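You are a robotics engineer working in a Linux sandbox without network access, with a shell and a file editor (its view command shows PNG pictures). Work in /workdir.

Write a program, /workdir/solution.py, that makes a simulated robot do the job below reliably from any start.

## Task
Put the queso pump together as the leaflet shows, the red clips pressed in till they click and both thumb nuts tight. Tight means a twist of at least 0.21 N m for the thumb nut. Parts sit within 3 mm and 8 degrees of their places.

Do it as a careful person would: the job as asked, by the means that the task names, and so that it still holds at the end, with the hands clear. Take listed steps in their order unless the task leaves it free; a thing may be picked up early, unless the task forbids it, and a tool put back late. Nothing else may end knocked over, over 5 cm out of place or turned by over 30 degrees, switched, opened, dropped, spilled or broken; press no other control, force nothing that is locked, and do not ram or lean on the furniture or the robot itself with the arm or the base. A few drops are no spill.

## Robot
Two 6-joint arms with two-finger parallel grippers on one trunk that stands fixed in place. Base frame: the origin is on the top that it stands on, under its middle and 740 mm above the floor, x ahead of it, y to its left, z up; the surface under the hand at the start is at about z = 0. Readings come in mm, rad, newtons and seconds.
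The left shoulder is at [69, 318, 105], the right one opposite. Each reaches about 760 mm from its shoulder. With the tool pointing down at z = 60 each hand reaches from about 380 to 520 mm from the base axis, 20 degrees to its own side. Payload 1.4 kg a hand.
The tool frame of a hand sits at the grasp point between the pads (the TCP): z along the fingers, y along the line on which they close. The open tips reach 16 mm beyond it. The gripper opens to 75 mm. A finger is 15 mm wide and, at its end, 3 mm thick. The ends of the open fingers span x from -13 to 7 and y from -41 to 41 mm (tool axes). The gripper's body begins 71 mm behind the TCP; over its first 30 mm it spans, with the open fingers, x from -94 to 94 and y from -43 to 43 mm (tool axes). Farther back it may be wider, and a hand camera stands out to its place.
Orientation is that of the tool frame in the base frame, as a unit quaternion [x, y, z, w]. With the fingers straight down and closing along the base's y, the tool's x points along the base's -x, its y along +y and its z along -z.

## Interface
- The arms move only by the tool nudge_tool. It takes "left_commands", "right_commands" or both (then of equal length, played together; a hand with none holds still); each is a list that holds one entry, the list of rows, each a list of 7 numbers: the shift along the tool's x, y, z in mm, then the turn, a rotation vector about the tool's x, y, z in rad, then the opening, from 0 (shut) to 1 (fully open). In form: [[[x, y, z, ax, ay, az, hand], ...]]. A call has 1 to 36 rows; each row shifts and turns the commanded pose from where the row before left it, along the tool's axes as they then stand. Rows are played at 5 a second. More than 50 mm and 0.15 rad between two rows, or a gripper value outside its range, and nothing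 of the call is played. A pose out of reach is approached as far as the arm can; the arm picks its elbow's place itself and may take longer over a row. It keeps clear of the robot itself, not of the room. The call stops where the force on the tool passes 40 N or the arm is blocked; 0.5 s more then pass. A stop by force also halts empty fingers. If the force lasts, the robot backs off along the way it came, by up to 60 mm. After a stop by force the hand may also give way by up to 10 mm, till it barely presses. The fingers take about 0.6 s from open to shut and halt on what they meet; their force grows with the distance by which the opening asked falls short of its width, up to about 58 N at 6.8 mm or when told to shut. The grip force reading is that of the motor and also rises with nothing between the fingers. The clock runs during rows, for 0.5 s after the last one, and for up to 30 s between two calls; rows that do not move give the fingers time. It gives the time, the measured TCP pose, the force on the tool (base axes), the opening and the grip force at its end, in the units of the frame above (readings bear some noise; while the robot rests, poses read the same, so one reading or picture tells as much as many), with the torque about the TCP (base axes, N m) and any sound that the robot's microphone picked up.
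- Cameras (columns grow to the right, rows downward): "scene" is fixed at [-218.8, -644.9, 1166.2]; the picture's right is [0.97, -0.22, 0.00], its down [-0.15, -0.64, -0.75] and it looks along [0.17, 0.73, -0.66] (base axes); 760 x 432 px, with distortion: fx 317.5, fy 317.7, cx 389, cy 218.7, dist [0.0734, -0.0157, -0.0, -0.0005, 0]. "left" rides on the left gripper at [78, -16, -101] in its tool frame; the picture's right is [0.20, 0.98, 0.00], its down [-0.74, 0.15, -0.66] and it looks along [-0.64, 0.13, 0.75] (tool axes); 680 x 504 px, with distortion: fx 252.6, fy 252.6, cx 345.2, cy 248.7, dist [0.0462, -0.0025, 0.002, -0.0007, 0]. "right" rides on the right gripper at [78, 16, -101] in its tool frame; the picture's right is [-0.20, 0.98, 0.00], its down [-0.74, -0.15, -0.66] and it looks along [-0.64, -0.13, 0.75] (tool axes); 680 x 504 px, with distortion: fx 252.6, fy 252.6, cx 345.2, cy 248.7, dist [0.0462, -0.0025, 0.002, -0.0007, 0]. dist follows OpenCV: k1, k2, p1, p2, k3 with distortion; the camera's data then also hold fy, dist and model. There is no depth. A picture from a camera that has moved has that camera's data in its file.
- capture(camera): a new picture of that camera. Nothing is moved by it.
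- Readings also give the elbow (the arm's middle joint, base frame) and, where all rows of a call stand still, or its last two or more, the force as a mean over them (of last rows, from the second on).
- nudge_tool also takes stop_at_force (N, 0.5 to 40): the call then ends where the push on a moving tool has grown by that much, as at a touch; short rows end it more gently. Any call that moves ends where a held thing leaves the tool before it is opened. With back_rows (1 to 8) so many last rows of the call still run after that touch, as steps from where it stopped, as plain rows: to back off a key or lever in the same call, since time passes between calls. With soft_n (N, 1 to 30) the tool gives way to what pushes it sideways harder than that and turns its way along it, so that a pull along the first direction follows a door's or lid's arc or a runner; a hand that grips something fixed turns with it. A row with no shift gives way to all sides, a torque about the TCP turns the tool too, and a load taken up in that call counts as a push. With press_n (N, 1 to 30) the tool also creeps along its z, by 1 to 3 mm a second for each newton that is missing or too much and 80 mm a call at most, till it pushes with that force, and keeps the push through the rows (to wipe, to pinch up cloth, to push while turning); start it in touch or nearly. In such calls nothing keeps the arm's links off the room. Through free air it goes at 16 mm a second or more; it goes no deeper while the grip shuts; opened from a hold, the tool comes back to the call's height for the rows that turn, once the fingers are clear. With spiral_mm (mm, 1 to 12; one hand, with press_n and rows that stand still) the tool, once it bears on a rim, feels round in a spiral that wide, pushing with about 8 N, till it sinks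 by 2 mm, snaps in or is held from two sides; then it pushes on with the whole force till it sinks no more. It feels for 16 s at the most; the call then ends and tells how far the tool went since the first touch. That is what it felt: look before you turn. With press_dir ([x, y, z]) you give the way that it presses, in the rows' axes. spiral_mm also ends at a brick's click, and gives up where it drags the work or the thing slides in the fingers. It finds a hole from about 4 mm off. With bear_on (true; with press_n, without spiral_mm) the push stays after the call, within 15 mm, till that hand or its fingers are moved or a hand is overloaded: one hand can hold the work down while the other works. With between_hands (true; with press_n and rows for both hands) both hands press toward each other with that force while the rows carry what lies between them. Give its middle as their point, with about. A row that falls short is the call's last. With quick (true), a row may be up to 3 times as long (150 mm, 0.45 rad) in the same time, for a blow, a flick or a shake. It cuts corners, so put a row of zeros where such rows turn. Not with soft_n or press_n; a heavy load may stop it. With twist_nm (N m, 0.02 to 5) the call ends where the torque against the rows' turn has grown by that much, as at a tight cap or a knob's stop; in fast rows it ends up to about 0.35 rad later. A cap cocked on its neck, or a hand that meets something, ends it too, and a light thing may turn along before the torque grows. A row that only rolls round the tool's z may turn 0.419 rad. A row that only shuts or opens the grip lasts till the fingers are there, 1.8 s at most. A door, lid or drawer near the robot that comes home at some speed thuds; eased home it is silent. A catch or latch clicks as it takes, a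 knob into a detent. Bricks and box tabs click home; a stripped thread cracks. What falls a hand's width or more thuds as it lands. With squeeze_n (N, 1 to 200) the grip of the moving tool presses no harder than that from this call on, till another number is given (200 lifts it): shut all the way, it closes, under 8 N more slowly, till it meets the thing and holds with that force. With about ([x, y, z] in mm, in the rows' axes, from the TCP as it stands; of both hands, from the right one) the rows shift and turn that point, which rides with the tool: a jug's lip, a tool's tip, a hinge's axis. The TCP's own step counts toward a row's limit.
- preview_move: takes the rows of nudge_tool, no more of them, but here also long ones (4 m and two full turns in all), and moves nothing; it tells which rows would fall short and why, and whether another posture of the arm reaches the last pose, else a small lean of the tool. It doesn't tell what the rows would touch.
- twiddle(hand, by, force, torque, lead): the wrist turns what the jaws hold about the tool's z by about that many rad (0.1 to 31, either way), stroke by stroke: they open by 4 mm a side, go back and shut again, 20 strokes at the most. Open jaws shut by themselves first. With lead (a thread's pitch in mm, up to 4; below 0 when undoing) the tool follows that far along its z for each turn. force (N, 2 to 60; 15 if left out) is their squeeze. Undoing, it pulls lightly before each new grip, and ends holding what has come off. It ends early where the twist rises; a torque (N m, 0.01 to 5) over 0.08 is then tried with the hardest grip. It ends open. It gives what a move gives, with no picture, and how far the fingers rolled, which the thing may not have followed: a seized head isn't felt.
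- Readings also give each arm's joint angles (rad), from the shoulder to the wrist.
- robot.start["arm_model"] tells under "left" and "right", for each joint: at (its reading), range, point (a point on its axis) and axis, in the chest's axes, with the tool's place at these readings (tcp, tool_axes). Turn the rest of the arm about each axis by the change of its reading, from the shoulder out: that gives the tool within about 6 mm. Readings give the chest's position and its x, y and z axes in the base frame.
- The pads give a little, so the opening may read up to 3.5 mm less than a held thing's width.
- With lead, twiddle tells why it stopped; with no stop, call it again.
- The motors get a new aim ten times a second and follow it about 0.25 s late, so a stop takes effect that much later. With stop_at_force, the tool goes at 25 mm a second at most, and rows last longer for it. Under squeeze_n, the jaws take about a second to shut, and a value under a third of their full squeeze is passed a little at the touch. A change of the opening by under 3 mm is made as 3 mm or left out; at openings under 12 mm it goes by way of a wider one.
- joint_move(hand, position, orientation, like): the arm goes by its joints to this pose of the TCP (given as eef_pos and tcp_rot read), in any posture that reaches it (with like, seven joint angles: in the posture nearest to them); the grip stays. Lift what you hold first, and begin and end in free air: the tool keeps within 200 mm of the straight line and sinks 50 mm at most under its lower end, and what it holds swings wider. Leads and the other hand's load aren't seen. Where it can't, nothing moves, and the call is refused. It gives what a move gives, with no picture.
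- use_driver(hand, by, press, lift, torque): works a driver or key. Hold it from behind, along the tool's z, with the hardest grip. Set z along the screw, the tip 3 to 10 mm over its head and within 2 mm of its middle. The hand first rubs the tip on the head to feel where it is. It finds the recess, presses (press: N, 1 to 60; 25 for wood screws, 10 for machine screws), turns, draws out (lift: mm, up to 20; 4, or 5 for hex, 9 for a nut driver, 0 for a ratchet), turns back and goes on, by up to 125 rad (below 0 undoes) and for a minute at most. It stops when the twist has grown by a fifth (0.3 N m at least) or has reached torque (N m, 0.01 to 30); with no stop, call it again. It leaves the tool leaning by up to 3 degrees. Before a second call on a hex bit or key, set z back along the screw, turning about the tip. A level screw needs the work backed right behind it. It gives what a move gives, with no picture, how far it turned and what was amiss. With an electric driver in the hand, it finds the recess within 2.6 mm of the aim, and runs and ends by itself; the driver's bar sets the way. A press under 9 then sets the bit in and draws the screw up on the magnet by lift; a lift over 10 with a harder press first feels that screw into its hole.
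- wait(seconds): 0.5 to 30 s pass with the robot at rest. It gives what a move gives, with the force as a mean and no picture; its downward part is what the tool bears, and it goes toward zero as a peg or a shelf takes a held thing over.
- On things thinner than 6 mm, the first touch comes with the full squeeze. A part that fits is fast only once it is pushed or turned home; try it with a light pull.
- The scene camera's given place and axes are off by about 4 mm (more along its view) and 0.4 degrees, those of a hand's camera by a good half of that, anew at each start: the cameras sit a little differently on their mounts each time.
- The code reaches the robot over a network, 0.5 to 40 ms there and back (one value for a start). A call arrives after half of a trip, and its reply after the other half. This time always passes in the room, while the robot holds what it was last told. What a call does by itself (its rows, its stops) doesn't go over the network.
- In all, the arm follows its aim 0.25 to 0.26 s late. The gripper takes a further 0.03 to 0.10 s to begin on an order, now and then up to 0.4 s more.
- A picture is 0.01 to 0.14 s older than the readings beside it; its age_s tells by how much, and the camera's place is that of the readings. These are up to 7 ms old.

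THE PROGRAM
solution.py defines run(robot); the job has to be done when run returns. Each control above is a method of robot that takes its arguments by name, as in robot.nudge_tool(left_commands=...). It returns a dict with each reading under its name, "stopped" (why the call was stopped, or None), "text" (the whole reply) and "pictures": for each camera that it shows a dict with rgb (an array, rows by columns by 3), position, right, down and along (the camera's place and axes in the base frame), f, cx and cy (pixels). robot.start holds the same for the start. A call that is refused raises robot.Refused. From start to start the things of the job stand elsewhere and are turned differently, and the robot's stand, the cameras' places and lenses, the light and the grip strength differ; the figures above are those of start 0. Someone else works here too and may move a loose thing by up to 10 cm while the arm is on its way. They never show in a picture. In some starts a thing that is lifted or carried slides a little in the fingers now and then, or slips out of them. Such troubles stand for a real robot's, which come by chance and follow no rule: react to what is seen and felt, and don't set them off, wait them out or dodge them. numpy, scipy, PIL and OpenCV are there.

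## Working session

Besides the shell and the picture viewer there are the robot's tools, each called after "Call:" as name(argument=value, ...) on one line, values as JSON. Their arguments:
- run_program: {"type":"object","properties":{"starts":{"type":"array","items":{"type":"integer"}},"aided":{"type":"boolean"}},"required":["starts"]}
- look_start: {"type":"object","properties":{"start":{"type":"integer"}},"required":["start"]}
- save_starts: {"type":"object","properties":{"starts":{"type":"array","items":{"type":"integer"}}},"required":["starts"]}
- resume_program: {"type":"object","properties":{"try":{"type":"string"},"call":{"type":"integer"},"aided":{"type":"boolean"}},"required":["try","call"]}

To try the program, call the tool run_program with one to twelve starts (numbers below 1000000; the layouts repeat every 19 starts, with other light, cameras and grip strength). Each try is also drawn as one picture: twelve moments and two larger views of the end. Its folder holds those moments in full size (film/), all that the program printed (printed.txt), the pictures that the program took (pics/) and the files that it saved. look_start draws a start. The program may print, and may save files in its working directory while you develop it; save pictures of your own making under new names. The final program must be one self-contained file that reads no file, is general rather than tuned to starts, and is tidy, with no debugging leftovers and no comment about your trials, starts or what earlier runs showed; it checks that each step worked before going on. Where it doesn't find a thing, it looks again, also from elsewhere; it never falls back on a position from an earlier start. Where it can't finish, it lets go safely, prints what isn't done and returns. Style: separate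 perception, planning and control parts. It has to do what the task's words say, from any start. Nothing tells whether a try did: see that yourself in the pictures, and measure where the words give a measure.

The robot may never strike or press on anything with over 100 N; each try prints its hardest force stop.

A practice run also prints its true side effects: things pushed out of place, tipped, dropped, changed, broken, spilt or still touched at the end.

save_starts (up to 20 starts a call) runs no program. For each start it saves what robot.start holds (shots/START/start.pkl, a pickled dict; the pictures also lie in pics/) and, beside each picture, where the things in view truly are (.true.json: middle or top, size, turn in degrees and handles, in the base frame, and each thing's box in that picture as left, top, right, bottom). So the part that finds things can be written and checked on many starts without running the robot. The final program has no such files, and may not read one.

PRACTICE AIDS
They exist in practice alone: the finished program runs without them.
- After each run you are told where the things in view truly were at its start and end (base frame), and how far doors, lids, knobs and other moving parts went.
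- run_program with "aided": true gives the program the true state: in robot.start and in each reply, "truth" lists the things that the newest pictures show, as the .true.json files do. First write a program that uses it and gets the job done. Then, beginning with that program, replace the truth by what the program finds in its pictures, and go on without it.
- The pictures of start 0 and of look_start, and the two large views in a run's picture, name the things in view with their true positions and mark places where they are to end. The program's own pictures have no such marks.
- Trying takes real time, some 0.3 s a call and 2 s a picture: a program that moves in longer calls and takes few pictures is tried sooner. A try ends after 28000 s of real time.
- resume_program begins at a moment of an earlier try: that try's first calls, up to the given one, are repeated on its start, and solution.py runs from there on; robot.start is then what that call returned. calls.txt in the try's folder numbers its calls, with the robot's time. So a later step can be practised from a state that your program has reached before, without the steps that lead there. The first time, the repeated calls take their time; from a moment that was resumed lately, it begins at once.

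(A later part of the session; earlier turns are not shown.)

Call:
run_program(starts=[290,291,292,293,294,295,296,297,298,299,300,301])

```text
start 290: the program ran to its end; ended at 1887 s after 923 calls; force stops 0; side effects: none; picture: runs/039_start290/film.png
truly, at the start (base frame, mm): pump housing middle [325.0, -50.0, 70.0], turned -90.0 degrees; bronze bush middle [458.0, 4.0, 17.0], turned -19.0 degrees; black rotor middle [290.0, 152.0, 29.0], turned 2.0 degrees; white roller middle [478.0, 69.0, 22.0], turned 169.0 degrees; white roller middle [180.0, -362.0, 22.0], turned -92.0 degrees; white roller middle [479.0, -172.0, 22.0], turned 75.0 degrees; blue retainer middle [219.0, 265.0, 22.0], turned 125.0 degrees; pump tube middle [494.0, 248.0, 19.0], turned 108.0 degrees; clear cover middle [420.0, -349.0, 35.0], turned -169.0 degrees; red tube clip middle [309.0, -173.0, 18.0], turned -38.0 degrees; red tube clip middle [243.0, -390.0, 14.0], turned -17.0 degrees; thumb nut middle [155.0, -40.0, 14.0], turned 8.0 degrees; thumb nut middle [443.0, -213.0, 21.0], turned 97.0 degrees; brown prep board middle [436.0, -50.0, 6.0], turned -90.0 degrees; loose red shirt middle [272.0, -547.0, 44.0], its own corners (two of the hem, then the upper outer ends) [[177.0, -557.0, 5.0], [282.0, -528.0, 2.0], [192.0, -677.0, 12.0], [202.0, -488.0, 1.0]], the middle of its top edge [383.0, -580.0, 5.0], 12% lying open; queso pump leaflet middle [603.0, -50.0, 145.0], turned -90.0 degrees
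truly, at the end (base frame, mm): pump housing middle [325.0, -51.0, 70.0], turned -90.0 degrees; black rotor middle [336.0, -51.0, 78.0], turned -1.0 degrees; white roller middle [322.0, -35.0, 77.0], turned 5.0 degrees; white roller middle [351.0, -36.0, 77.0], turned -44.0 degrees; white roller middle [350.0, -65.0, 77.0], turned -74.0 degrees; blue retainer middle [336.0, -50.0, 97.0], turned -91.0 degrees; pump tube middle [299.0, -51.0, 77.0], turned -90.0 degrees; clear cover middle [336.0, -50.0, 110.0], turned -90.0 degrees; red tube clip middle [258.0, -11.0, 87.0], turned 90.0 degrees; red tube clip middle [258.0, -90.0, 87.0], turned 91.0 degrees; thumb nut middle [336.0, 21.0, 124.0], turned -131.0 degrees; thumb nut middle [336.0, -123.0, 124.0], turned -166.0 degrees; loose red shirt middle [272.0, -547.0, 44.0], its own corners (two of the hem, then the upper outer ends) [[177.0, -557.0, 5.0], [282.0, -528.0, 2.0], [192.0, -677.0, 12.0], [202.0, -488.0, 1.0]], the middle of its top edge [383.0, -580.0, 5.0], 12% lying open
retainer: it is not where it was
clip: it does not click
clip: it does not click
clip: it does not click
done: the pump is together and both nuts are tight

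start 291: the program ran to its end; ended at 1323 s after 689 calls; force stops 0; side effects: none; picture: runs/039_start291/film.png
truly, at the start (base frame, mm): pump housing middle [303.0, 352.0, 70.0], turned -176.0 degrees; bronze bush middle [176.0, 614.0, 17.0], turned -18.0 degrees; black rotor middle [282.0, 496.0, 29.0], turned 72.0 degrees; white roller middle [194.0, 66.0, 22.0], turned 164.0 degrees; white roller middle [193.0, 140.0, 22.0], turned -36.0 degrees; blue retainer middle [207.0, 684.0, 21.0], turned 43.0 degrees; pump tube middle [421.0, 572.0, 19.0], turned 0.0 degrees; clear cover middle [362.0, 51.0, 35.0], turned -85.0 degrees; red tube clip middle [129.0, 423.0, 6.0], turned -130.0 degrees; red tube clip middle [262.0, 76.0, 18.0], turned -95.0 degrees; thumb nut middle [271.0, 174.0, 21.0], turned -74.0 degrees; thumb nut middle [440.0, 262.0, 21.0], turned 64.0 degrees; brown prep board middle [436.0, 350.0, 6.0], turned -90.0 degrees; queso pump leaflet middle [603.0, 350.0, 145.0], turned -90.0 degrees; loose red shirt middle [272.0, -147.0, 44.0], its own corners (two of the hem, then the upper outer ends) [[177.0, -157.0, 5.0], [282.0, -128.0, 2.0], [192.0, -277.0, 12.0], [202.0, -88.0, 1.0]], the middle of its top edge [383.0, -180.0, 5.0], 12% lying open
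truly, at the end (base frame, mm): pump housing middle [303.0, 352.0, 70.0], turned -176.0 degrees; black rotor middle [304.0, 341.0, 78.0], turned 4.0 degrees; white roller middle [287.0, 355.0, 77.0], turned 60.0 degrees; white roller middle [319.0, 328.0, 77.0], turned -161.0 degrees; white roller middle [317.0, 357.0, 77.0], turned -46.0 degrees; blue retainer middle [304.0, 341.0, 97.0], turned 4.0 degrees; pump tube middle [301.0, 375.0, 77.0], turned -175.0 degrees; clear cover middle [305.0, 342.0, 110.0], turned -176.0 degrees; red tube clip middle [259.0, 416.0, 87.0], turned 2.0 degrees; red tube clip middle [337.0, 422.0, 87.0], turned 5.0 degrees; thumb nut middle [375.0, 346.0, 124.0], turned -64.0 degrees; thumb nut middle [232.0, 336.0, 124.0], turned 36.0 degrees; loose red shirt middle [272.0, -147.0, 44.0], its own corners (two of the hem, then the upper outer ends) [[177.0, -157.0, 5.0], [282.0, -128.0, 2.0], [192.0, -277.0, 12.0], [202.0, -88.0, 1.0]], the middle of its top edge [383.0, -180.0, 5.0], 12% lying open
clip: the left arm was stopped: fell short
done: the pump is together and both nuts are tight

start 292: the program ran to its end; ended at 1693 s after 835 calls; force stops 0; side effects: none; picture: runs/039_start292/film.png
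truly, at the start (base frame, mm): pump housing middle [325.0, -50.0, 70.0], turned -90.0 degrees; bronze bush middle [458.0, 40.0, 17.0], turned -10.0 degrees; black rotor middle [297.0, 115.0, 29.0], turned 149.0 degrees; white roller middle [243.0, 181.0, 22.0], turned 44.0 degrees; white roller middle [145.0, 250.0, 9.0], turned -86.0 degrees; white roller middle [188.0, -369.0, 22.0], turned 21.0 degrees; white roller middle [437.0, -143.0, 22.0], turned -7.0 degrees; blue retainer middle [311.0, 262.0, 22.0], turned -20.0 degrees; pump tube middle [421.0, 172.0, 19.0], turned 0.0 degrees; clear cover middle [411.0, -265.0, 35.0], turned -90.0 degrees; red tube clip middle [180.0, -90.0, 18.0], turned 130.0 degrees; red tube clip middle [310.0, -388.0, 13.0], turned -46.0 degrees; thumb nut middle [133.0, -99.0, 9.0], turned -9.0 degrees; thumb nut middle [323.0, -278.0, 21.0], turned -179.0 degrees; brown prep board middle [436.0, -50.0, 6.0], turned -90.0 degrees; loose red shirt middle [272.0, -547.0, 44.0], its own corners (two of the hem, then the upper outer ends) [[177.0, -557.0, 5.0], [282.0, -528.0, 2.0], [192.0, -677.0, 12.0], [202.0, -488.0, 1.0]], the middle of its top edge [383.0, -580.0, 5.0], 12% lying open
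truly, at the end (base frame, mm): pump housing middle [325.0, -50.0, 70.0], turned -90.0 degrees; black rotor middle [336.0, -50.0, 78.0], turned -177.0 degrees; white roller middle [321.0, -36.0, 77.0], turned 23.0 degrees; white roller middle [351.0, -64.0, 77.0], turned 13.0 degrees; white roller middle [322.0, -65.0, 77.0], turned 137.0 degrees; blue retainer middle [336.0, -50.0, 97.0], turned -88.0 degrees; pump tube middle [300.0, -50.0, 77.0], turned -90.0 degrees; clear cover middle [336.0, -49.0, 110.0], turned -90.0 degrees; red tube clip middle [258.0, -10.0, 87.0], turned 89.0 degrees; red tube clip middle [258.0, -89.0, 87.0], turned -89.0 degrees; thumb nut middle [336.0, -122.0, 124.0], turned -74.0 degrees; thumb nut middle [336.0, 22.0, 124.0], turned -156.0 degrees; loose red shirt middle [272.0, -547.0, 44.0], its own corners (two of the hem, then the upper outer ends) [[177.0, -557.0, 5.0], [282.0, -528.0, 2.0], [192.0, -677.0, 12.0], [202.0, -488.0, 1.0]], the middle of its top edge [383.0, -580.0, 5.0], 12% lying open
done: the pump is together and both nuts are tight

start 293: the program ran to its end; ended at 1247 s after 655 calls; force stops 0; side effects: none; picture: runs/039_start293/film.png
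truly, at the start (base frame, mm): pump housing middle [325.0, 350.0, 70.0], turned -90.0 degrees; bronze bush middle [303.0, 564.0, 17.0], turned 114.0 degrees; black rotor middle [157.0, 682.0, 26.0], turned -167.0 degrees; white roller middle [380.0, 463.0, 22.0], turned -158.0 degrees; white roller middle [234.0, 527.0, 22.0], turned 3.0 degrees; white roller middle [154.0, 62.0, 10.0], turned 160.0 degrees; white roller middle [258.0, 68.0, 22.0], turned -73.0 degrees; blue retainer middle [287.0, 661.0, 22.0], turned -142.0 degrees; pump tube middle [421.0, 572.0, 19.0], turned 0.0 degrees; clear cover middle [411.0, 135.0, 35.0], turned -90.0 degrees; red tube clip middle [226.0, 135.0, 29.0], turned -90.0 degrees; thumb nut middle [276.0, 150.0, 21.0], turned 59.0 degrees; thumb nut middle [462.0, 265.0, 21.0], turned 178.0 degrees; loose red shirt middle [272.0, -147.0, 44.0], its own corners (two of the hem, then the upper outer ends) [[177.0, -157.0, 5.0], [282.0, -128.0, 2.0], [192.0, -277.0, 12.0], [202.0, -88.0, 1.0]], the middle of its top edge [383.0, -180.0, 5.0], 12% lying open; brown prep board middle [436.0, 350.0, 6.0], turned -90.0 degrees
truly, at the end (base frame, mm): pump housing middle [325.0, 350.0, 70.0], turned -90.0 degrees; black rotor middle [336.0, 350.0, 78.0], turned 89.0 degrees; white roller middle [351.0, 364.0, 77.0], turned 149.0 degrees; white roller middle [321.0, 335.0, 77.0], turned 2.0 degrees; white roller middle [350.0, 334.0, 77.0], turned -70.0 degrees; white roller middle [322.0, 365.0, 77.0], turned -2.0 degrees; blue retainer middle [336.0, 350.0, 97.0], turned 180.0 degrees; pump tube middle [302.0, 350.0, 77.0], turned -90.0 degrees; clear cover middle [336.0, 350.0, 110.0], turned -90.0 degrees; red tube clip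 middle [258.0, 390.0, 87.0], turned 88.0 degrees; red tube clip middle [258.0, 311.0, 87.0], turned 88.0 degrees; thumb nut middle [336.0, 278.0, 124.0], turned 70.0 degrees; thumb nut middle [336.0, 422.0, 124.0], turned -86.0 degrees; loose red shirt middle [272.0, -147.0, 44.0], its own corners (two of the hem, then the upper outer ends) [[177.0, -157.0, 5.0], [282.0, -128.0, 2.0], [192.0, -277.0, 12.0], [202.0, -88.0, 1.0]], the middle of its top edge [383.0, -180.0, 5.0], 12% lying open
bush: it has slipped in the fingers
done: the pump is together and both nuts are tight

start 294: the program ran to its end; ended at 1393 s after 710 calls; force stops 0; side effects: none; picture: runs/039_start294/film.png
truly, at the start (base frame, mm): pump housing middle [325.0, 350.0, 70.0], turned -90.0 degrees; bronze bush middle [179.0, 580.0, 17.0], turned -155.0 degrees; black rotor middle [456.0, 387.0, 29.0], turned -78.0 degrees; white roller middle [168.0, 512.0, 22.0], turned -130.0 degrees; white roller middle [246.0, 661.0, 22.0], turned 162.0 degrees; white roller middle [213.0, -8.0, 10.0], turned -84.0 degrees; white roller middle [305.0, 86.0, 22.0], turned -129.0 degrees; pump tube middle [421.0, 572.0, 19.0], turned 0.0 degrees; clear cover middle [402.0, 46.0, 35.0], turned 93.0 degrees; red tube clip middle [240.0, 79.0, 18.0], turned 63.0 degrees; thumb nut middle [447.0, 171.0, 21.0], turned 116.0 degrees; brown prep board middle [436.0, 350.0, 6.0], turned -90.0 degrees; queso pump leaflet middle [603.0, 350.0, 145.0], turned -90.0 degrees; loose red shirt middle [272.0, -147.0, 44.0], its own corners (two of the hem, then the upper outer ends) [[177.0, -157.0, 5.0], [282.0, -128.0, 2.0], [192.0, -277.0, 12.0], [202.0, -88.0, 1.0]], the middle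 of its top edge [383.0, -180.0, 5.0], 12% lying open; folded crew shirt middle [346.0, -278.0, -289.0], turned -89.0 degrees; folded crew shirt middle [361.0, -281.0, -309.0], turned -91.0 degrees
truly, at the end (base frame, mm): pump housing middle [325.0, 350.0, 70.0], turned -90.0 degrees; black rotor middle [336.0, 350.0, 78.0], turned -90.0 degrees; white roller middle [351.0, 364.0, 77.0], turned -156.0 degrees; white roller middle [350.0, 335.0, 77.0], turned -157.0 degrees; white roller middle [321.0, 365.0, 77.0], turned -124.0 degrees; white roller middle [320.0, 335.0, 77.0], turned -43.0 degrees; blue retainer middle [336.0, 350.0, 97.0], turned 179.0 degrees; pump tube middle [302.0, 350.0, 77.0], turned -90.0 degrees; clear cover middle [336.0, 351.0, 110.0], turned -90.0 degrees; red tube clip middle [258.0, 311.0, 87.0], turned 90.0 degrees; red tube clip middle [258.0, 390.0, 87.0], turned 90.0 degrees; thumb nut middle [336.0, 422.0, 124.0], turned -118.0 degrees; thumb nut middle [336.0, 278.0, 124.0], turned 93.0 degrees; loose red shirt middle [272.0, -147.0, 44.0], its own corners (two of the hem, then the upper outer ends) [[177.0, -157.0, 5.0], [282.0, -128.0, 2.0], [192.0, -277.0, 12.0], [202.0, -88.0, 1.0]], the middle of its top edge [383.0, -180.0, 5.0], 12% lying open; folded crew shirt middle [346.0, -278.0, -289.0], turned -89.0 degrees; folded crew shirt middle [361.0, -281.0, -309.0], turned -91.0 degrees
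clip: it is not where it was
done: the pump is together and both nuts are tight

start 295: the program ran to its end; ended at 1440 s after 728 calls; force stops 0; side effects: none; picture: runs/039_start295/film.png
truly, at the start (base frame, mm): pump housing middle [316.0, 356.0, 70.0], turned -87.0 degrees; black rotor middle [183.0, 670.0, 29.0], turned -173.0 degrees; white roller middle [160.0, 51.0, 10.0], turned -147.0 degrees; white roller middle [271.0, 36.0, 22.0], turned -69.0 degrees; blue retainer middle [304.0, 570.0, 22.0], turned -87.0 degrees; pump tube middle [402.0, 582.0, 19.0], turned 3.0 degrees; clear cover middle [411.0, 145.0, 35.0], turned -87.0 degrees; red tube clip middle [142.0, 295.0, 13.0], turned 135.0 degrees; thumb nut middle [240.0, 227.0, 21.0], turned 163.0 degrees; thumb nut middle [257.0, 98.0, 21.0], turned 126.0 degrees; brown prep board middle [427.0, 361.0, 6.0], turned -87.0 degrees; queso pump leaflet middle [594.0, 368.0, 145.0], turned -87.0 degrees; loose red shirt middle [272.0, -147.0, 44.0], its own corners (two of the hem, then the upper outer ends) [[177.0, -157.0, 5.0], [282.0, -128.0, 2.0], [192.0, -277.0, 12.0], [202.0, -88.0, 1.0]], the middle of its top edge [383.0, -180.0, 5.0], 12% lying open
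truly, at the end (base frame, mm): pump housing middle [315.0, 356.0, 70.0], turned -87.0 degrees; black rotor middle [327.0, 357.0, 78.0], turned -176.0 degrees; white roller middle [340.0, 373.0, 77.0], turned -146.0 degrees; white roller middle [310.0, 371.0, 77.0], turned 59.0 degrees; white roller middle [313.0, 341.0, 77.0], turned 77.0 degrees; white roller middle [343.0, 343.0, 77.0], turned -35.0 degrees; blue retainer middle [327.0, 357.0, 97.0], turned -87.0 degrees; pump tube middle [292.0, 355.0, 77.0], turned -87.0 degrees; clear cover middle [326.0, 358.0, 110.0], turned -88.0 degrees; red tube clip middle [250.0, 314.0, 87.0], turned 92.0 degrees; red tube clip middle [247.0, 393.0, 87.0], turned 92.0 degrees; thumb nut middle [323.0, 429.0, 124.0], turned 45.0 degrees; thumb nut middle [330.0, 285.0, 124.0], turned 154.0 degrees; loose red shirt middle [272.0, -147.0, 44.0], its own corners (two of the hem, then the upper outer ends) [[177.0, -157.0, 5.0], [282.0, -128.0, 2.0], [192.0, -277.0, 12.0], [202.0, -88.0, 1.0]], the middle of its top edge [383.0, -180.0, 5.0], 12% lying open
clip: the left arm was stopped: fell short
clip: the fingers stop 7 mm from their place
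done: the pump is together and both nuts are tight

start 296: the program ran to its end; ended at 1362 s after 690 calls; force stops 0; side effects: none; picture: runs/039_start296/film.png
truly, at the start (base frame, mm): pump housing middle [325.0, 350.0, 70.0], turned -90.0 degrees; black rotor middle [311.0, 500.0, 29.0], turned -90.0 degrees; white roller middle [217.0, 678.0, 22.0], turned -35.0 degrees; white roller middle [148.0, 60.0, 10.0], turned -7.0 degrees; white roller middle [319.0, 35.0, 22.0], turned -98.0 degrees; blue retainer middle [161.0, 570.0, 21.0], turned -165.0 degrees; pump tube middle [421.0, 572.0, 19.0], turned 0.0 degrees; clear cover middle [411.0, 135.0, 35.0], turned -90.0 degrees; red tube clip middle [237.0, 235.0, 18.0], turned 38.0 degrees; red tube clip middle [226.0, 135.0, 29.0], turned -90.0 degrees; thumb nut middle [304.0, 107.0, 21.0], turned -117.0 degrees; brown prep board middle [436.0, 350.0, 6.0], turned -90.0 degrees; queso pump leaflet middle [603.0, 350.0, 145.0], turned -90.0 degrees; loose red shirt middle [272.0, -147.0, 44.0], its own corners (two of the hem, then the upper outer ends) [[177.0, -157.0, 5.0], [282.0, -128.0, 2.0], [192.0, -277.0, 12.0], [202.0, -88.0, 1.0]], the middle of its top edge [383.0, -180.0, 5.0], 12% lying open
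truly, at the end (base frame, mm): pump housing middle [325.0, 350.0, 70.0], turned -90.0 degrees; black rotor middle [335.0, 350.0, 78.0], turned 180.0 degrees; white roller middle [350.0, 335.0, 77.0], turned 19.0 degrees; white roller middle [321.0, 365.0, 77.0], turned -82.0 degrees; white roller middle [320.0, 335.0, 77.0], turned -175.0 degrees; white roller middle [350.0, 364.0, 77.0], turned -8.0 degrees; blue retainer middle [335.0, 350.0, 97.0], turned 0.0 degrees; pump tube middle [302.0, 350.0, 77.0], turned -90.0 degrees; clear cover middle [335.0, 349.0, 110.0], turned -90.0 degrees; red tube clip middle [258.0, 311.0, 87.0], turned -90.0 degrees; red tube clip middle [258.0, 390.0, 87.0], turned 90.0 degrees; thumb nut middle [336.0, 422.0, 124.0], turned 128.0 degrees; thumb nut middle [336.0, 278.0, 124.0], turned -93.0 degrees; loose red shirt middle [272.0, -147.0, 44.0], its own corners (two of the hem, then the upper outer ends) [[177.0, -157.0, 5.0], [282.0, -128.0, 2.0], [192.0, -277.0, 12.0], [202.0, -88.0, 1.0]], the middle of its top edge [383.0, -180.0, 5.0], 12% lying open
nut: the left arm was stopped: fell short
clip: the fingers stop 6 mm from their place
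done: the pump is together and both nuts are tight

start 297: the program ran to its end; ended at 1676 s after 821 calls; force stops 0; side effects: none; picture: runs/039_start297/film.png
truly, at the start (base frame, mm): pump housing middle [325.0, -50.0, 70.0], turned -90.0 degrees; bronze bush middle [158.0, 155.0, 13.0], turned -87.0 degrees; black rotor middle [453.0, 31.0, 29.0], turned 87.0 degrees; white roller middle [280.0, 210.0, 22.0], turned -2.0 degrees; white roller middle [393.0, 69.0, 22.0], turned -126.0 degrees; white roller middle [223.0, -421.0, 10.0], turned 96.0 degrees; white roller middle [235.0, -403.0, 9.0], turned -6.0 degrees; blue retainer middle [289.0, 111.0, 22.0], turned -91.0 degrees; pump tube middle [428.0, 194.0, 19.0], turned 12.0 degrees; clear cover middle [411.0, -265.0, 35.0], turned -90.0 degrees; red tube clip middle [120.0, -58.0, 6.0], turned -82.0 degrees; red tube clip middle [464.0, -71.0, 18.0], turned 79.0 degrees; thumb nut middle [156.0, 69.0, 14.0], turned -2.0 degrees; thumb nut middle [314.0, -316.0, 21.0], turned 39.0 degrees; brown prep board middle [436.0, -50.0, 6.0], turned -90.0 degrees; loose red shirt middle [272.0, -547.0, 44.0], its own corners (two of the hem, then the upper outer ends) [[177.0, -557.0, 5.0], [282.0, -528.0, 2.0], [192.0, -677.0, 12.0], [202.0, -488.0, 1.0]], the middle of its top edge [383.0, -580.0, 5.0], 12% lying open
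truly, at the end (base frame, mm): pump housing middle [325.0, -50.0, 70.0], turned -90.0 degrees; black rotor middle [335.0, -50.0, 78.0], turned 90.0 degrees; white roller middle [350.0, -65.0, 77.0], turned -6.0 degrees; blue retainer middle [335.0, -49.0, 97.0], turned -89.0 degrees; pump tube middle [301.0, -49.0, 77.0], turned -90.0 degrees; clear cover middle [335.0, -49.0, 110.0], turned -90.0 degrees; red tube clip middle [257.0, -10.0, 87.0], turned -90.0 degrees; red tube clip middle [258.0, -89.0, 87.0], turned -89.0 degrees; thumb nut middle [335.0, 22.0, 124.0], turned 159.0 degrees; thumb nut middle [336.0, -122.0, 124.0], turned 65.0 degrees; loose red shirt middle [272.0, -547.0, 44.0], its own corners (two of the hem, then the upper outer ends) [[177.0, -557.0, 5.0], [282.0, -528.0, 2.0], [192.0, -677.0, 12.0], [202.0, -488.0, 1.0]], the middle of its top edge [383.0, -580.0, 5.0], 12% lying open
bush: it is not where it was
done: the pump is together and both nuts are tight

start 298: the program ran to its end; ended at 1601 s after 772 calls; force stops 0; side effects: none; picture: runs/039_start298/film.png
truly, at the start (base frame, mm): pump housing middle [325.0, 350.0, 70.0], turned -90.0 degrees; bronze bush middle [279.0, 666.0, 17.0], turned -89.0 degrees; black rotor middle [311.0, 500.0, 29.0], turned -90.0 degrees; white roller middle [422.0, 479.0, 22.0], turned -162.0 degrees; white roller middle [183.0, 539.0, 22.0], turned -100.0 degrees; white roller middle [129.0, 101.0, 10.0], turned -11.0 degrees; white roller middle [357.0, -3.0, 9.0], turned -2.0 degrees; blue retainer middle [181.0, 486.0, 22.0], turned -162.0 degrees; pump tube middle [423.0, 603.0, 19.0], turned -3.0 degrees; clear cover middle [411.0, 135.0, 35.0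], turned -90.0 degrees; red tube clip middle [156.0, 346.0, 14.0], turned 131.0 degrees; red tube clip middle [467.0, 271.0, 18.0], turned -2.0 degrees; thumb nut middle [223.0, 184.0, 21.0], turned 3.0 degrees; thumb nut middle [446.0, 344.0, 21.0], turned 89.0 degrees; loose red shirt middle [272.0, -147.0, 44.0], its own corners (two of the hem, then the upper outer ends) [[177.0, -157.0, 5.0], [282.0, -128.0, 2.0], [192.0, -277.0, 12.0], [202.0, -88.0, 1.0]], the middle of its top edge [383.0, -180.0, 5.0], 12% lying open; brown prep board middle [436.0, 350.0, 6.0], turned -90.0 degrees
truly, at the end (base frame, mm): pump housing middle [325.0, 350.0, 70.0], turned -90.0 degrees; black rotor middle [336.0, 350.0, 78.0], turned -89.0 degrees; white roller middle [321.0, 335.0, 77.0], turned -136.0 degrees; white roller middle [350.0, 364.0, 77.0], turned 87.0 degrees; white roller middle [321.0, 364.0, 77.0], turned -69.0 degrees; blue retainer middle [336.0, 349.0, 97.0], turned -180.0 degrees; pump tube middle [302.0, 349.0, 77.0], turned -91.0 degrees; clear cover middle [336.0, 350.0, 110.0], turned -90.0 degrees; red tube clip middle [258.0, 390.0, 87.0], turned 90.0 degrees; red tube clip middle [258.0, 311.0, 87.0], turned 90.0 degrees; thumb nut middle [336.0, 278.0, 124.0], turned 8.0 degrees; thumb nut middle [447.0, 259.0, 21.0], turned 91.0 degrees
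nut: it is not where it was
nut: it is not where it was
nut: it is not where it was
nut: no grasp reaches it, and it cannot be pushed
nut: no grasp reaches it, and it cannot be pushed
nut: no grasp reaches it, and it cannot be pushed
nut: no grasp reaches it, and it cannot be pushed
nut: no grasp reaches it, and it cannot be pushed
nut: no grasp reaches it, and it cannot be pushed
nut: no grasp reaches it, and it cannot be pushed
nut: no grasp reaches it, and it cannot be pushed
nut: no grasp reaches it, and it cannot be pushed
nut: no grasp reaches it, and it cannot be pushed
nut: no grasp reaches it, and it cannot be pushed
nut: no grasp reaches it, and it cannot be pushed
nut: no grasp reaches it, and it cannot be pushed
nut: no grasp reaches it, and it cannot be pushed
the nut could not be put in
not done: nut

start 299: the program ran to its end; ended at 1351 s after 668 calls; force stops 0; side effects: none; picture: runs/039_start299/film.png
truly, at the start (base frame, mm): pump housing middle [325.0, 350.0, 70.0], turned -90.0 degrees; bronze bush middle [287.0, 520.0, 17.0], turned 130.0 degrees; black rotor middle [410.0, 496.0, 29.0], turned 92.0 degrees; white roller middle [201.0, 700.0, 9.0], turned 3.0 degrees; white roller middle [250.0, 650.0, 22.0], turned -157.0 degrees; white roller middle [152.0, 119.0, 10.0], turned 111.0 degrees; white roller middle [392.0, 21.0, 22.0], turned -130.0 degrees; blue retainer middle [306.0, 638.0, 22.0], turned 2.0 degrees; pump tube middle [467.0, 623.0, 19.0], turned -88.0 degrees; clear cover middle [411.0, 135.0, 35.0], turned -90.0 degrees; red tube clip middle [197.0, 344.0, 18.0], turned -30.0 degrees; red tube clip middle [226.0, 135.0, 29.0], turned -90.0 degrees; thumb nut middle [179.0, 424.0, 21.0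], turned 157.0 degrees; thumb nut middle [315.0, 71.0, 21.0], turned -34.0 degrees; loose red shirt middle [272.0, -147.0, 44.0], its own corners (two of the hem, then the upper outer ends) [[177.0, -157.0, 5.0], [282.0, -128.0, 2.0], [192.0, -277.0, 12.0], [202.0, -88.0, 1.0]], the middle of its top edge [383.0, -180.0, 5.0], 12% lying open; brown prep board middle [436.0, 350.0, 6.0], turned -90.0 degrees
truly, at the end (base frame, mm): pump housing middle [325.0, 350.0, 70.0], turned -90.0 degrees; black rotor middle [335.0, 350.0, 78.0], turned 180.0 degrees; white roller middle [320.0, 364.0, 77.0], turned 110.0 degrees; white roller middle [350.0, 364.0, 77.0], turned -169.0 degrees; white roller middle [320.0, 335.0, 77.0], turned 126.0 degrees; white roller middle [350.0, 335.0, 77.0], turned -48.0 degrees; blue retainer middle [335.0, 350.0, 97.0], turned 0.0 degrees; pump tube middle [301.0, 350.0, 77.0], turned -90.0 degrees; clear cover middle [337.0, 350.0, 110.0], turned -90.0 degrees; red tube clip middle [258.0, 311.0, 87.0], turned 90.0 degrees; red tube clip middle [258.0, 390.0, 87.0], turned 90.0 degrees; thumb nut middle [336.0, 422.0, 124.0], turned -107.0 degrees; thumb nut middle [336.0, 278.0, 124.0], turned -17.0 degrees; loose red shirt middle [272.0, -147.0, 44.0], its own corners (two of the hem, then the upper outer ends) [[177.0, -157.0, 5.0], [282.0, -128.0, 2.0], [192.0, -277.0, 12.0], [202.0, -88.0, 1.0]], the middle of its top edge [383.0, -180.0, 5.0], 12% lying open
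done: the pump is together and both nuts are tight

start 300: the program ran to its end; ended at 1647 s after 855 calls; force stops 0; side effects: none; picture: runs/039_start300/film.png
truly, at the start (base frame, mm): pump housing middle [319.0, 348.0, 70.0], turned -91.0 degrees; bronze bush middle [290.0, 673.0, 17.0], turned 69.0 degrees; black rotor middle [307.0, 498.0, 29.0], turned -91.0 degrees; white roller middle [137.0, 505.0, 9.0], turned -95.0 degrees; white roller middle [350.0, 640.0, 22.0], turned -175.0 degrees; white roller middle [180.0, 145.0, 22.0], turned -86.0 degrees; blue retainer middle [155.0, 641.0, 19.0], turned 99.0 degrees; pump tube middle [431.0, 529.0, 19.0], turned 177.0 degrees; clear cover middle [401.0, 132.0, 35.0], turned -91.0 degrees; red tube clip middle [183.0, 250.0, 18.0], turned -125.0 degrees; red tube clip middle [241.0, 134.0, 18.0], turned 113.0 degrees; thumb nut middle [164.0, 441.0, 21.0], turned 9.0 degrees; thumb nut middle [458.0, 296.0, 21.0], turned -107.0 degrees; loose red shirt middle [272.0, -147.0, 44.0], its own corners (two of the hem, then the upper outer ends) [[177.0, -157.0, 5.0], [282.0, -128.0, 2.0], [192.0, -277.0, 12.0], [202.0, -88.0, 1.0]], the middle of its top edge [383.0, -180.0, 5.0], 12% lying open
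truly, at the end (base frame, mm): pump housing middle [318.0, 348.0, 70.0], turned -91.0 degrees; black rotor middle [329.0, 348.0, 78.0], turned 180.0 degrees; white roller middle [315.0, 362.0, 77.0], turned 21.0 degrees; white roller middle [344.0, 333.0, 77.0], turned -6.0 degrees; white roller middle [315.0, 333.0, 77.0], turned 152.0 degrees; blue retainer middle [330.0, 348.0, 97.0], turned -1.0 degrees; pump tube middle [295.0, 348.0, 77.0], turned -92.0 degrees; clear cover middle [330.0, 348.0, 110.0], turned -91.0 degrees; red tube clip middle [252.0, 389.0, 87.0], turned 88.0 degrees; red tube clip middle [251.0, 310.0, 87.0], turned 88.0 degrees; thumb nut middle [331.0, 420.0, 124.0], turned -163.0 degrees; thumb nut middle [328.0, 276.0, 124.0], turned -39.0 degrees; loose red shirt middle [272.0, -147.0, 44.0], its own corners (two of the hem, then the upper outer ends) [[177.0, -157.0, 5.0], [282.0, -128.0, 2.0], [192.0, -277.0, 12.0], [202.0, -88.0, 1.0]], the middle of its top edge [383.0, -180.0, 5.0], 12% lying open
roller: it is not where it was
roller: the fingers stop 5 mm from their place
roller: the fingers stop 7 mm from their place
retainer: it is not where it was
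tube: it lies 2.2 mm and 0 degrees from its seat
clip: it has been pushed aside on the way to its seat
done: the pump is together and both nuts are tight

start 301: the program ran to its end; ended at 1695 s after 835 calls; force stops 0; side effects: none; picture: runs/039_start301/film.png
truly, at the start (base frame, mm): pump housing middle [212.0, 69.0, 68.0], turned 2.0 degrees; bronze bush middle [407.0, 67.0, 17.0], turned -102.0 degrees; white roller middle [276.0, 277.0, 22.0], turned -46.0 degrees; white roller middle [444.0, 190.0, 22.0], turned -24.0 degrees; white roller middle [327.0, -163.0, 22.0], turned 111.0 degrees; blue retainer middle [283.0, 360.0, 22.0], turned 44.0 degrees; pump tube middle [415.0, 339.0, 19.0], turned -7.0 degrees; clear cover middle [411.0, -165.0, 35.0], turned -90.0 degrees; red tube clip middle [263.0, -103.0, 18.0], turned -92.0 degrees; red tube clip middle [357.0, 54.0, 18.0], turned -81.0 degrees; thumb nut middle [149.0, -63.0, 15.0], turned 112.0 degrees; thumb nut middle [344.0, -291.0, 14.0], turned 50.0 degrees; loose red shirt middle [272.0, -447.0, 44.0], its own corners (two of the hem, then the upper outer ends) [[177.0, -457.0, 5.0], [282.0, -428.0, 2.0], [192.0, -577.0, 12.0], [202.0, -388.0, 1.0]], the middle of its top edge [383.0, -480.0, 5.0], 12% lying open; brown prep board middle [436.0, 50.0, 6.0], turned -90.0 degrees; queso pump leaflet middle [603.0, 50.0, 145.0], turned -90.0 degrees
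truly, at the end (base frame, mm): pump housing middle [211.0, 69.0, 68.0], turned 1.0 degrees; black rotor middle [211.0, 80.0, 76.0], turned 92.0 degrees; white roller middle [195.0, 94.0, 75.0], turned -45.0 degrees; white roller middle [225.0, 96.0, 76.0], turned -178.0 degrees; white roller middle [197.0, 65.0, 75.0], turned 159.0 degrees; blue retainer middle [210.0, 81.0, 95.0], turned 2.0 degrees; pump tube middle [212.0, 46.0, 75.0], turned 1.0 degrees; clear cover middle [210.0, 81.0, 108.0], turned 1.0 degrees; red tube clip middle [173.0, 1.0, 84.0], turned -178.0 degrees; red tube clip middle [252.0, 3.0, 86.0], turned 1.0 degrees; thumb nut middle [138.0, 79.0, 120.0], turned 96.0 degrees; thumb nut middle [281.0, 82.0, 124.0], turned 134.0 degrees; loose red shirt middle [272.0, -447.0, 43.0], its own corners (two of the hem, then the upper outer ends) [[177.0, -457.0, 5.0], [282.0, -428.0, 2.0], [192.0, -577.0, 12.0], [202.0, -388.0, 1.0]], the middle of its top edge [383.0, -480.0, 5.0], 12% lying open
clip: it sticks 14 mm above its seat
done: the pump is together and both nuts are tight
```

View /workdir/runs/039_start298/film.png

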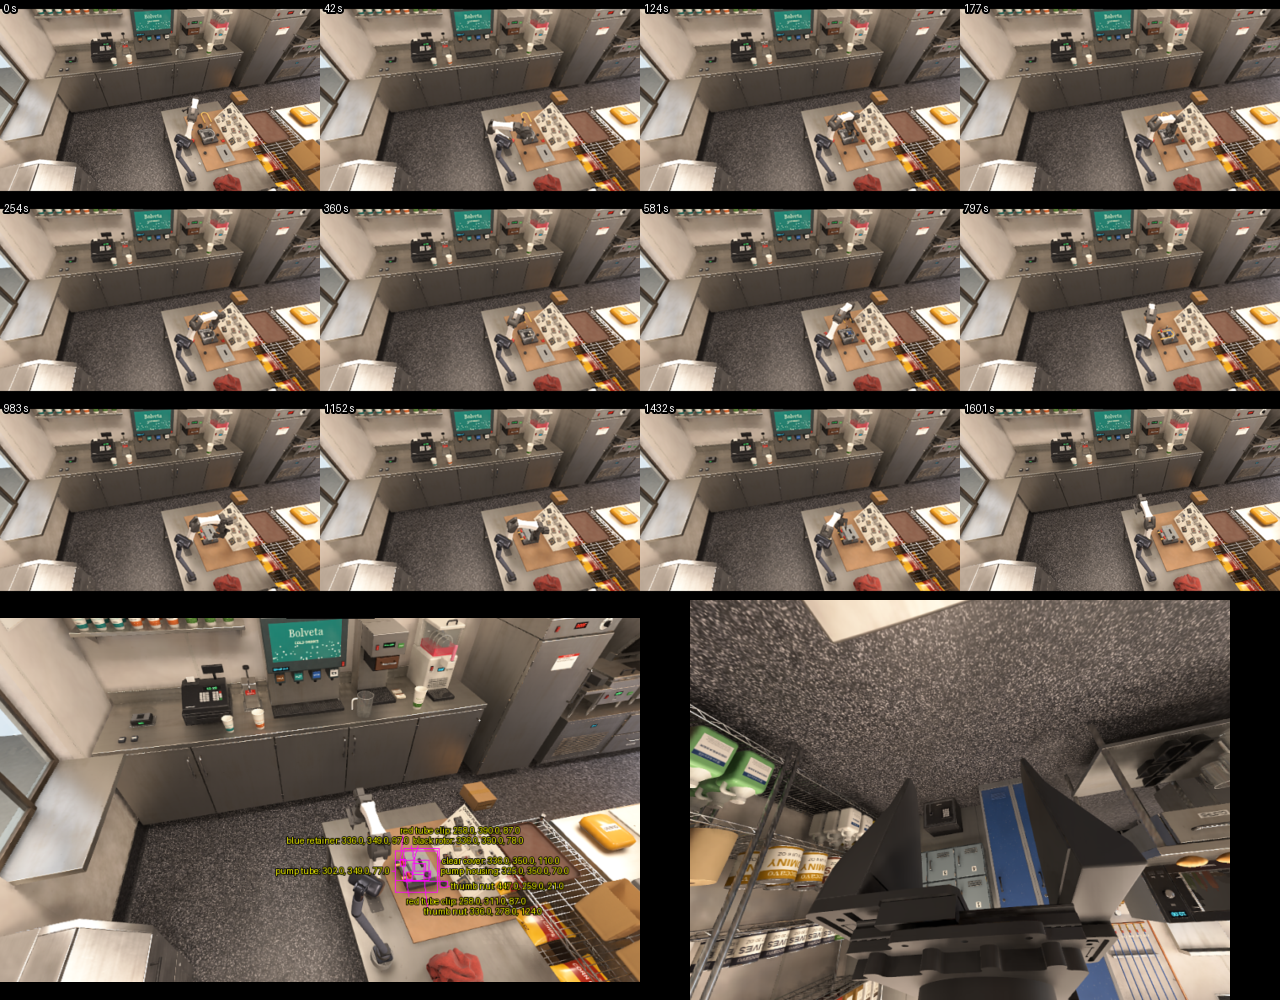

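```bash
cd /workdir; ls runs/039_start298 | head; ls runs/039_start298/pics | wc -l; tail -70 runs/039_start298/calls.txt | cut -c1-170; cat src/82_finding.py
```

```text
calls.txt
film
film.png
pics
printed.txt
solution.py
442
703 1397.4 s nudge_tool
704 1397.4 s capture
705 1399.8 s nudge_tool
706 1399.8 s capture
707 1401.8 s nudge_tool
708 1401.8 s capture
709 1404.0 s nudge_tool
710 1404.1 s capture
711 1407.1 s nudge_tool
712 1407.1 s capture
713 1409.1 s nudge_tool
714 1409.2 s capture
715 1409.9 s joint_move
716 1417.7 s nudge_tool
717 1419.0 s nudge_tool
718 1431.9 s nudge_tool
719 1431.9 s capture
720 1437.6 s nudge_tool
721 1437.6 s capture
722 1445.1 s nudge_tool
723 1445.1 s capture
724 1448.9 s nudge_tool
725 1448.9 s capture
726 1458.0 s nudge_tool
727 1458.0 s capture
728 1464.7 s nudge_tool
729 1464.7 s capture
730 1471.7 s nudge_tool
731 1471.8 s capture
732 1477.6 s nudge_tool
733 1477.7 s capture
734 1484.7 s nudge_tool
735 1484.7 s capture
736 1490.6 s nudge_tool
737 1490.7 s capture
738 1497.8 s nudge_tool
739 1497.8 s capture
740 1503.7 s nudge_tool
741 1503.7 s capture
742 1509.6 s joint_move
743 1511.2 s nudge_tool
744 1511.2 s capture
745 1517.1 s nudge_tool
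746 1517.1 s capture
747 1524.9 s nudge_tool
748 1524.9 s capture
749 1528.0 s nudge_tool
750 1528.1 s capture
751 1536.0 s nudge_tool
752 1536.1 s capture
753 1539.5 s nudge_tool
754 1539.5 s capture
755 1548.1 s nudge_tool
756 1548.1 s capture
757 1553.7 s nudge_tool
758 1553.7 s capture
759 1560.7 s nudge_tool
760 1560.7 s capture
761 1565.7 s nudge_tool
762 1565.8 s capture
763 1573.1 s nudge_tool
764 1573.2 s capture
765 1579.0 s nudge_tool
766 1579.0 s capture
767 1586.1 s nudge_tool
768 1586.1 s capture
769 1587.1 s joint_move
770 1592.7 s nudge_tool
771 1592.7 s capture
772 1601.4 s nudge_tool
# ----------------------------------------------------------------------------------------------
# Job: finding things
# ----------------------------------------------------------------------------------------------

def find_board(robot, overview):
    """The board's rough pose, from the scene camera."""
    board = search_board([overview])
    if board is None:
        board = search_board([Picture(robot.capture(camera='scene')['pictures']['scene'])])
    if board is None:
        raise Setback('the board is not in view')
    return board


def survey(crew, overview):
    """Finds the housing and the parts, and calibrates the arms that are near them."""
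    site, pictures, middle = crew.site, [], crew.site.board[1, 3]
    nearer, other = sorted(FOOT, key=lambda side: abs(FOOT[side][1] - middle))
    for side in 2 * ([nearer, other] if abs(FOOT[other][1] - middle) < 480 else [nearer]):
        if crew.arms[side] not in crew.ready:
            with noted():
                pictures += calibrate(crew, crew.arms[side])
    if not crew.ready:
        raise Lost('the housing is not found')
    site.heaps, site.surveyed = find_cloth(pictures + [overview], site), True
    mosaic = Mosaic(pictures, site, site.area)
    for kind in (TUBE, COVER, RETAINER, ROTOR, BUSH, CLIP, NUT, ROLLER):
        search_parts(kind, len(kind.seats), mosaic, site)
    for kind in STEPS:
        while len(site.loose(kind)) < len(kind.seats) and hunt(crew, kind, pictures, 4):
            pass


def calibrate(crew, arm):
    """Takes pictures of the board and the housing with one arm, and fits that arm's errors."""
    site, calibration, first = crew.site, Calibration(arm.model), not crew.ready
    crew.wake(arm)
    navigator = crew.navigator(arm)
    pictures = crew.pictures_from(arm, fan_of_views(navigator, site.board))
    picture, fit = search_housing(pictures, site.board)
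    for spot in apply(site.board, [(-130, 0, 80), (-130, -170, 80), (-130, 170, 80)]):
        if not fit:
            pictures += crew.pictures_from(arm, varied(views_of(navigator, spot, (280, 340)), [arm.aim], 3))
            picture, fit = search_housing(pictures[-3:], site.board)
    if not fit:
        raise Setback('the housing is not in view')
    if first:
        site.housing = shift((*place_of(fit.pose)[:2], BOARD_TOP)) @ turn(Z, yaw_of(fit.pose))
    calibration.landmark(HOUSING, site.housing, (0.03, 0.03, *LEVEL[2:]) if first else FIXED)
    calibration.add(HOUSING, picture, fit)
    calibration.solve()
    calibration.use_housing(pictures)
    views = views_of(navigator, apply(calibration.poses[HOUSING], RACE_TOP * Z))
    pictures += crew.pictures_from(arm, varied(views, [arm.aim], 9))
    calibration.use_housing(pictures)
    site.housing = calibration.poses[HOUSING]
    if first:
        site.board = fit_board(pictures, site.board, site.housing)
        overhangs = site.inside_board(apply(site.housing, HOUSING.corners)).min() < -20
        calibration.spreads[HOUSING] = (0.03, 0.03, 0.2, 30, 30, 3) if overhangs else LEVEL
    calibration.landmark(BOARD, site.board, LEVEL if first else FIXED)
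    for _ in range(3):
        calibration.use_board(pictures, site.furniture)
    site.housing, site.board = calibration.poses[HOUSING], calibration.poses[BOARD]
    arm.trust_command()
    crew.ready.append(arm)
    return pictures


def calibrate_far(crew, arm, place):
    """Fits the errors of an arm that is needed at a place far from it, on the housing and the board as known."""
    site, calibration = crew.site, Calibration(arm.model)
    crew.park()
    with site.in_doubt():
        crew.wake(arm)
        targets = (apply(site.housing, RACE_TOP * Z), place)
        views = np.vstack([views_of(crew.navigator(arm), target, (300, 350, 400, 450)) for target in targets])
        pictures = crew.pictures_from(arm, varied(views, [arm.aim], 12))
        crew.park()
    screens = site.bodies()[1:]
    found = [(picture, sight(HOUSING, site.housing, picture, 50, screens)) for picture in pictures]
    found = [(picture, fit) for picture, fit in found if fit]
    if not found:
        raise Setback(f'the housing is not in view of the {arm.side} arm')
    calibration.landmark(HOUSING, site.housing, FIXED)
    calibration.landmark(BOARD, site.board, FIXED)
    calibration.add(HOUSING, *max(found, key=lambda pair: pair[1].support))
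    calibration.solve()
    calibration.use_housing(pictures, screens)
    for _ in range(3):
        calibration.use_board(pictures, site.furniture)
    arm.model.handicap = 2.0
    arm.trust_command()
    crew.ready.append(arm)


def find_housing_again(crew):
    """Looks from high up for the housing, which has been moved."""
    site, arm, body, pictures = crew.site, crew.working, crew.site.assembly(), []
    for distances in ((250, 300), (300, 360)):
        with site.in_doubt():
            views = views_of(crew.navigator(arm), apply(site.housing, RACE_TOP * Z), distances)
            pictures += crew.pictures_from(arm, varied(views, [arm.aim], 3))
        sightings = [sight(body, site.housing, picture, 50) for picture in pictures]
        sightings.append(search_housing(pictures, site.board, body)[1])
        fits = []
        for seen in filter(None, sightings):
            step = step_between(site.housing, seen.pose, 70 * Z) * (0, 0, 1, 1, 1, 0)
            start = moved(site.housing, step, place_of(site.housing))
            fits.append(fit_edges(body, start, pictures, (0.01, 0.01, 0.2, 30, 30, 1), (8, 6, 4, 3, 2, 2)))
        best = max(fits, key=lambda fit: fit.support, default=Fit(None))
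        if best.support > 0.5:
            return site.move_housing(best.pose)
    raise Setback('the housing is not in view')


def look_into_housing(crew, kind):
    """Looks for a part on the housing, if it may lie there; tells whether it is found."""
    site = crew.site
    if not site.may_be_on_housing(kind):
        return False
    if kind.large:
        search, points = search_across_housing, lifted(ring(90, around(8), site.missing[kind][:2]), RACE_TOP)
    else:
        search, points = search_on_housing, apply(site.housing, lifted(ring(45, around(8), (-15, 0)), RACE_TOP))
    with site.in_doubt():
        pictures = crew.look_around(points, 5 if kind.large else 4)
    for picture in pictures:
        with noted():
            register(picture, site)
    if fit := search(kind, pictures, site):
        site.parts.append(Part(kind, fit.pose))
        site.missing.pop(kind, None)
    return fit is not None


def hunt(crew, kind, pictures, rounds=8):
    """Looks for one more part, near where it was last seen and then all over; tells whether it is found."""
    site, known, last_seen = crew.site, len(crew.site.parts), crew.site.missing.get(kind)
    places = Grid(*site.area, 20.0).places.reshape(-1, 2)
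    places = np.c_[places, site.surface(places) + 10]
    places = places[crew.navigator(crew.working).terrain.height_near(places, 5) < places[:, 2] + 40]
    worth = 1.0 * (np.min([norm(places - FOOT[arm.side], axis=1) for arm in crew.ready], 0) < 580)
    if last_seen is not None:
        worth *= 0.05 + np.exp(-0.5 * (norm(places[:, :2] - last_seen[:2], axis=1) / 80) ** 2)
    neighbours = norm(places[:, None, :2] - places[:, :2], axis=2) < 60

    def count_in(new):
        for picture in new:
            worth[picture.shows(places, site.furniture) & (norm(places - picture.eye, axis=1) < 400)] *= 0.4

    count_in(pictures)
    for _ in range(rounds):
        focus = places[(neighbours @ worth).argmax(), :2]
        for _ in range(3):
            near = neighbours[(neighbours @ worth).argmax()]
            eyes = [picture.eye for picture in pictures[-2:]]
            new = crew.look_at(places[near & (worth >= np.median(worth[near]))], eyes)
            pictures += new
            worth[near] *= 0.6
            count_in(new)
        for area, shown in (((focus - 190, focus + 190), pictures[-6:]), (site.area, pictures)):
            search_parts(kind, 1, Mosaic(shown, site, area), site)
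            if len(site.parts) > known:
                site.missing.pop(kind, None)
                return True
    if not kind.large:
        site.missing.pop(kind, None)
    return False
```

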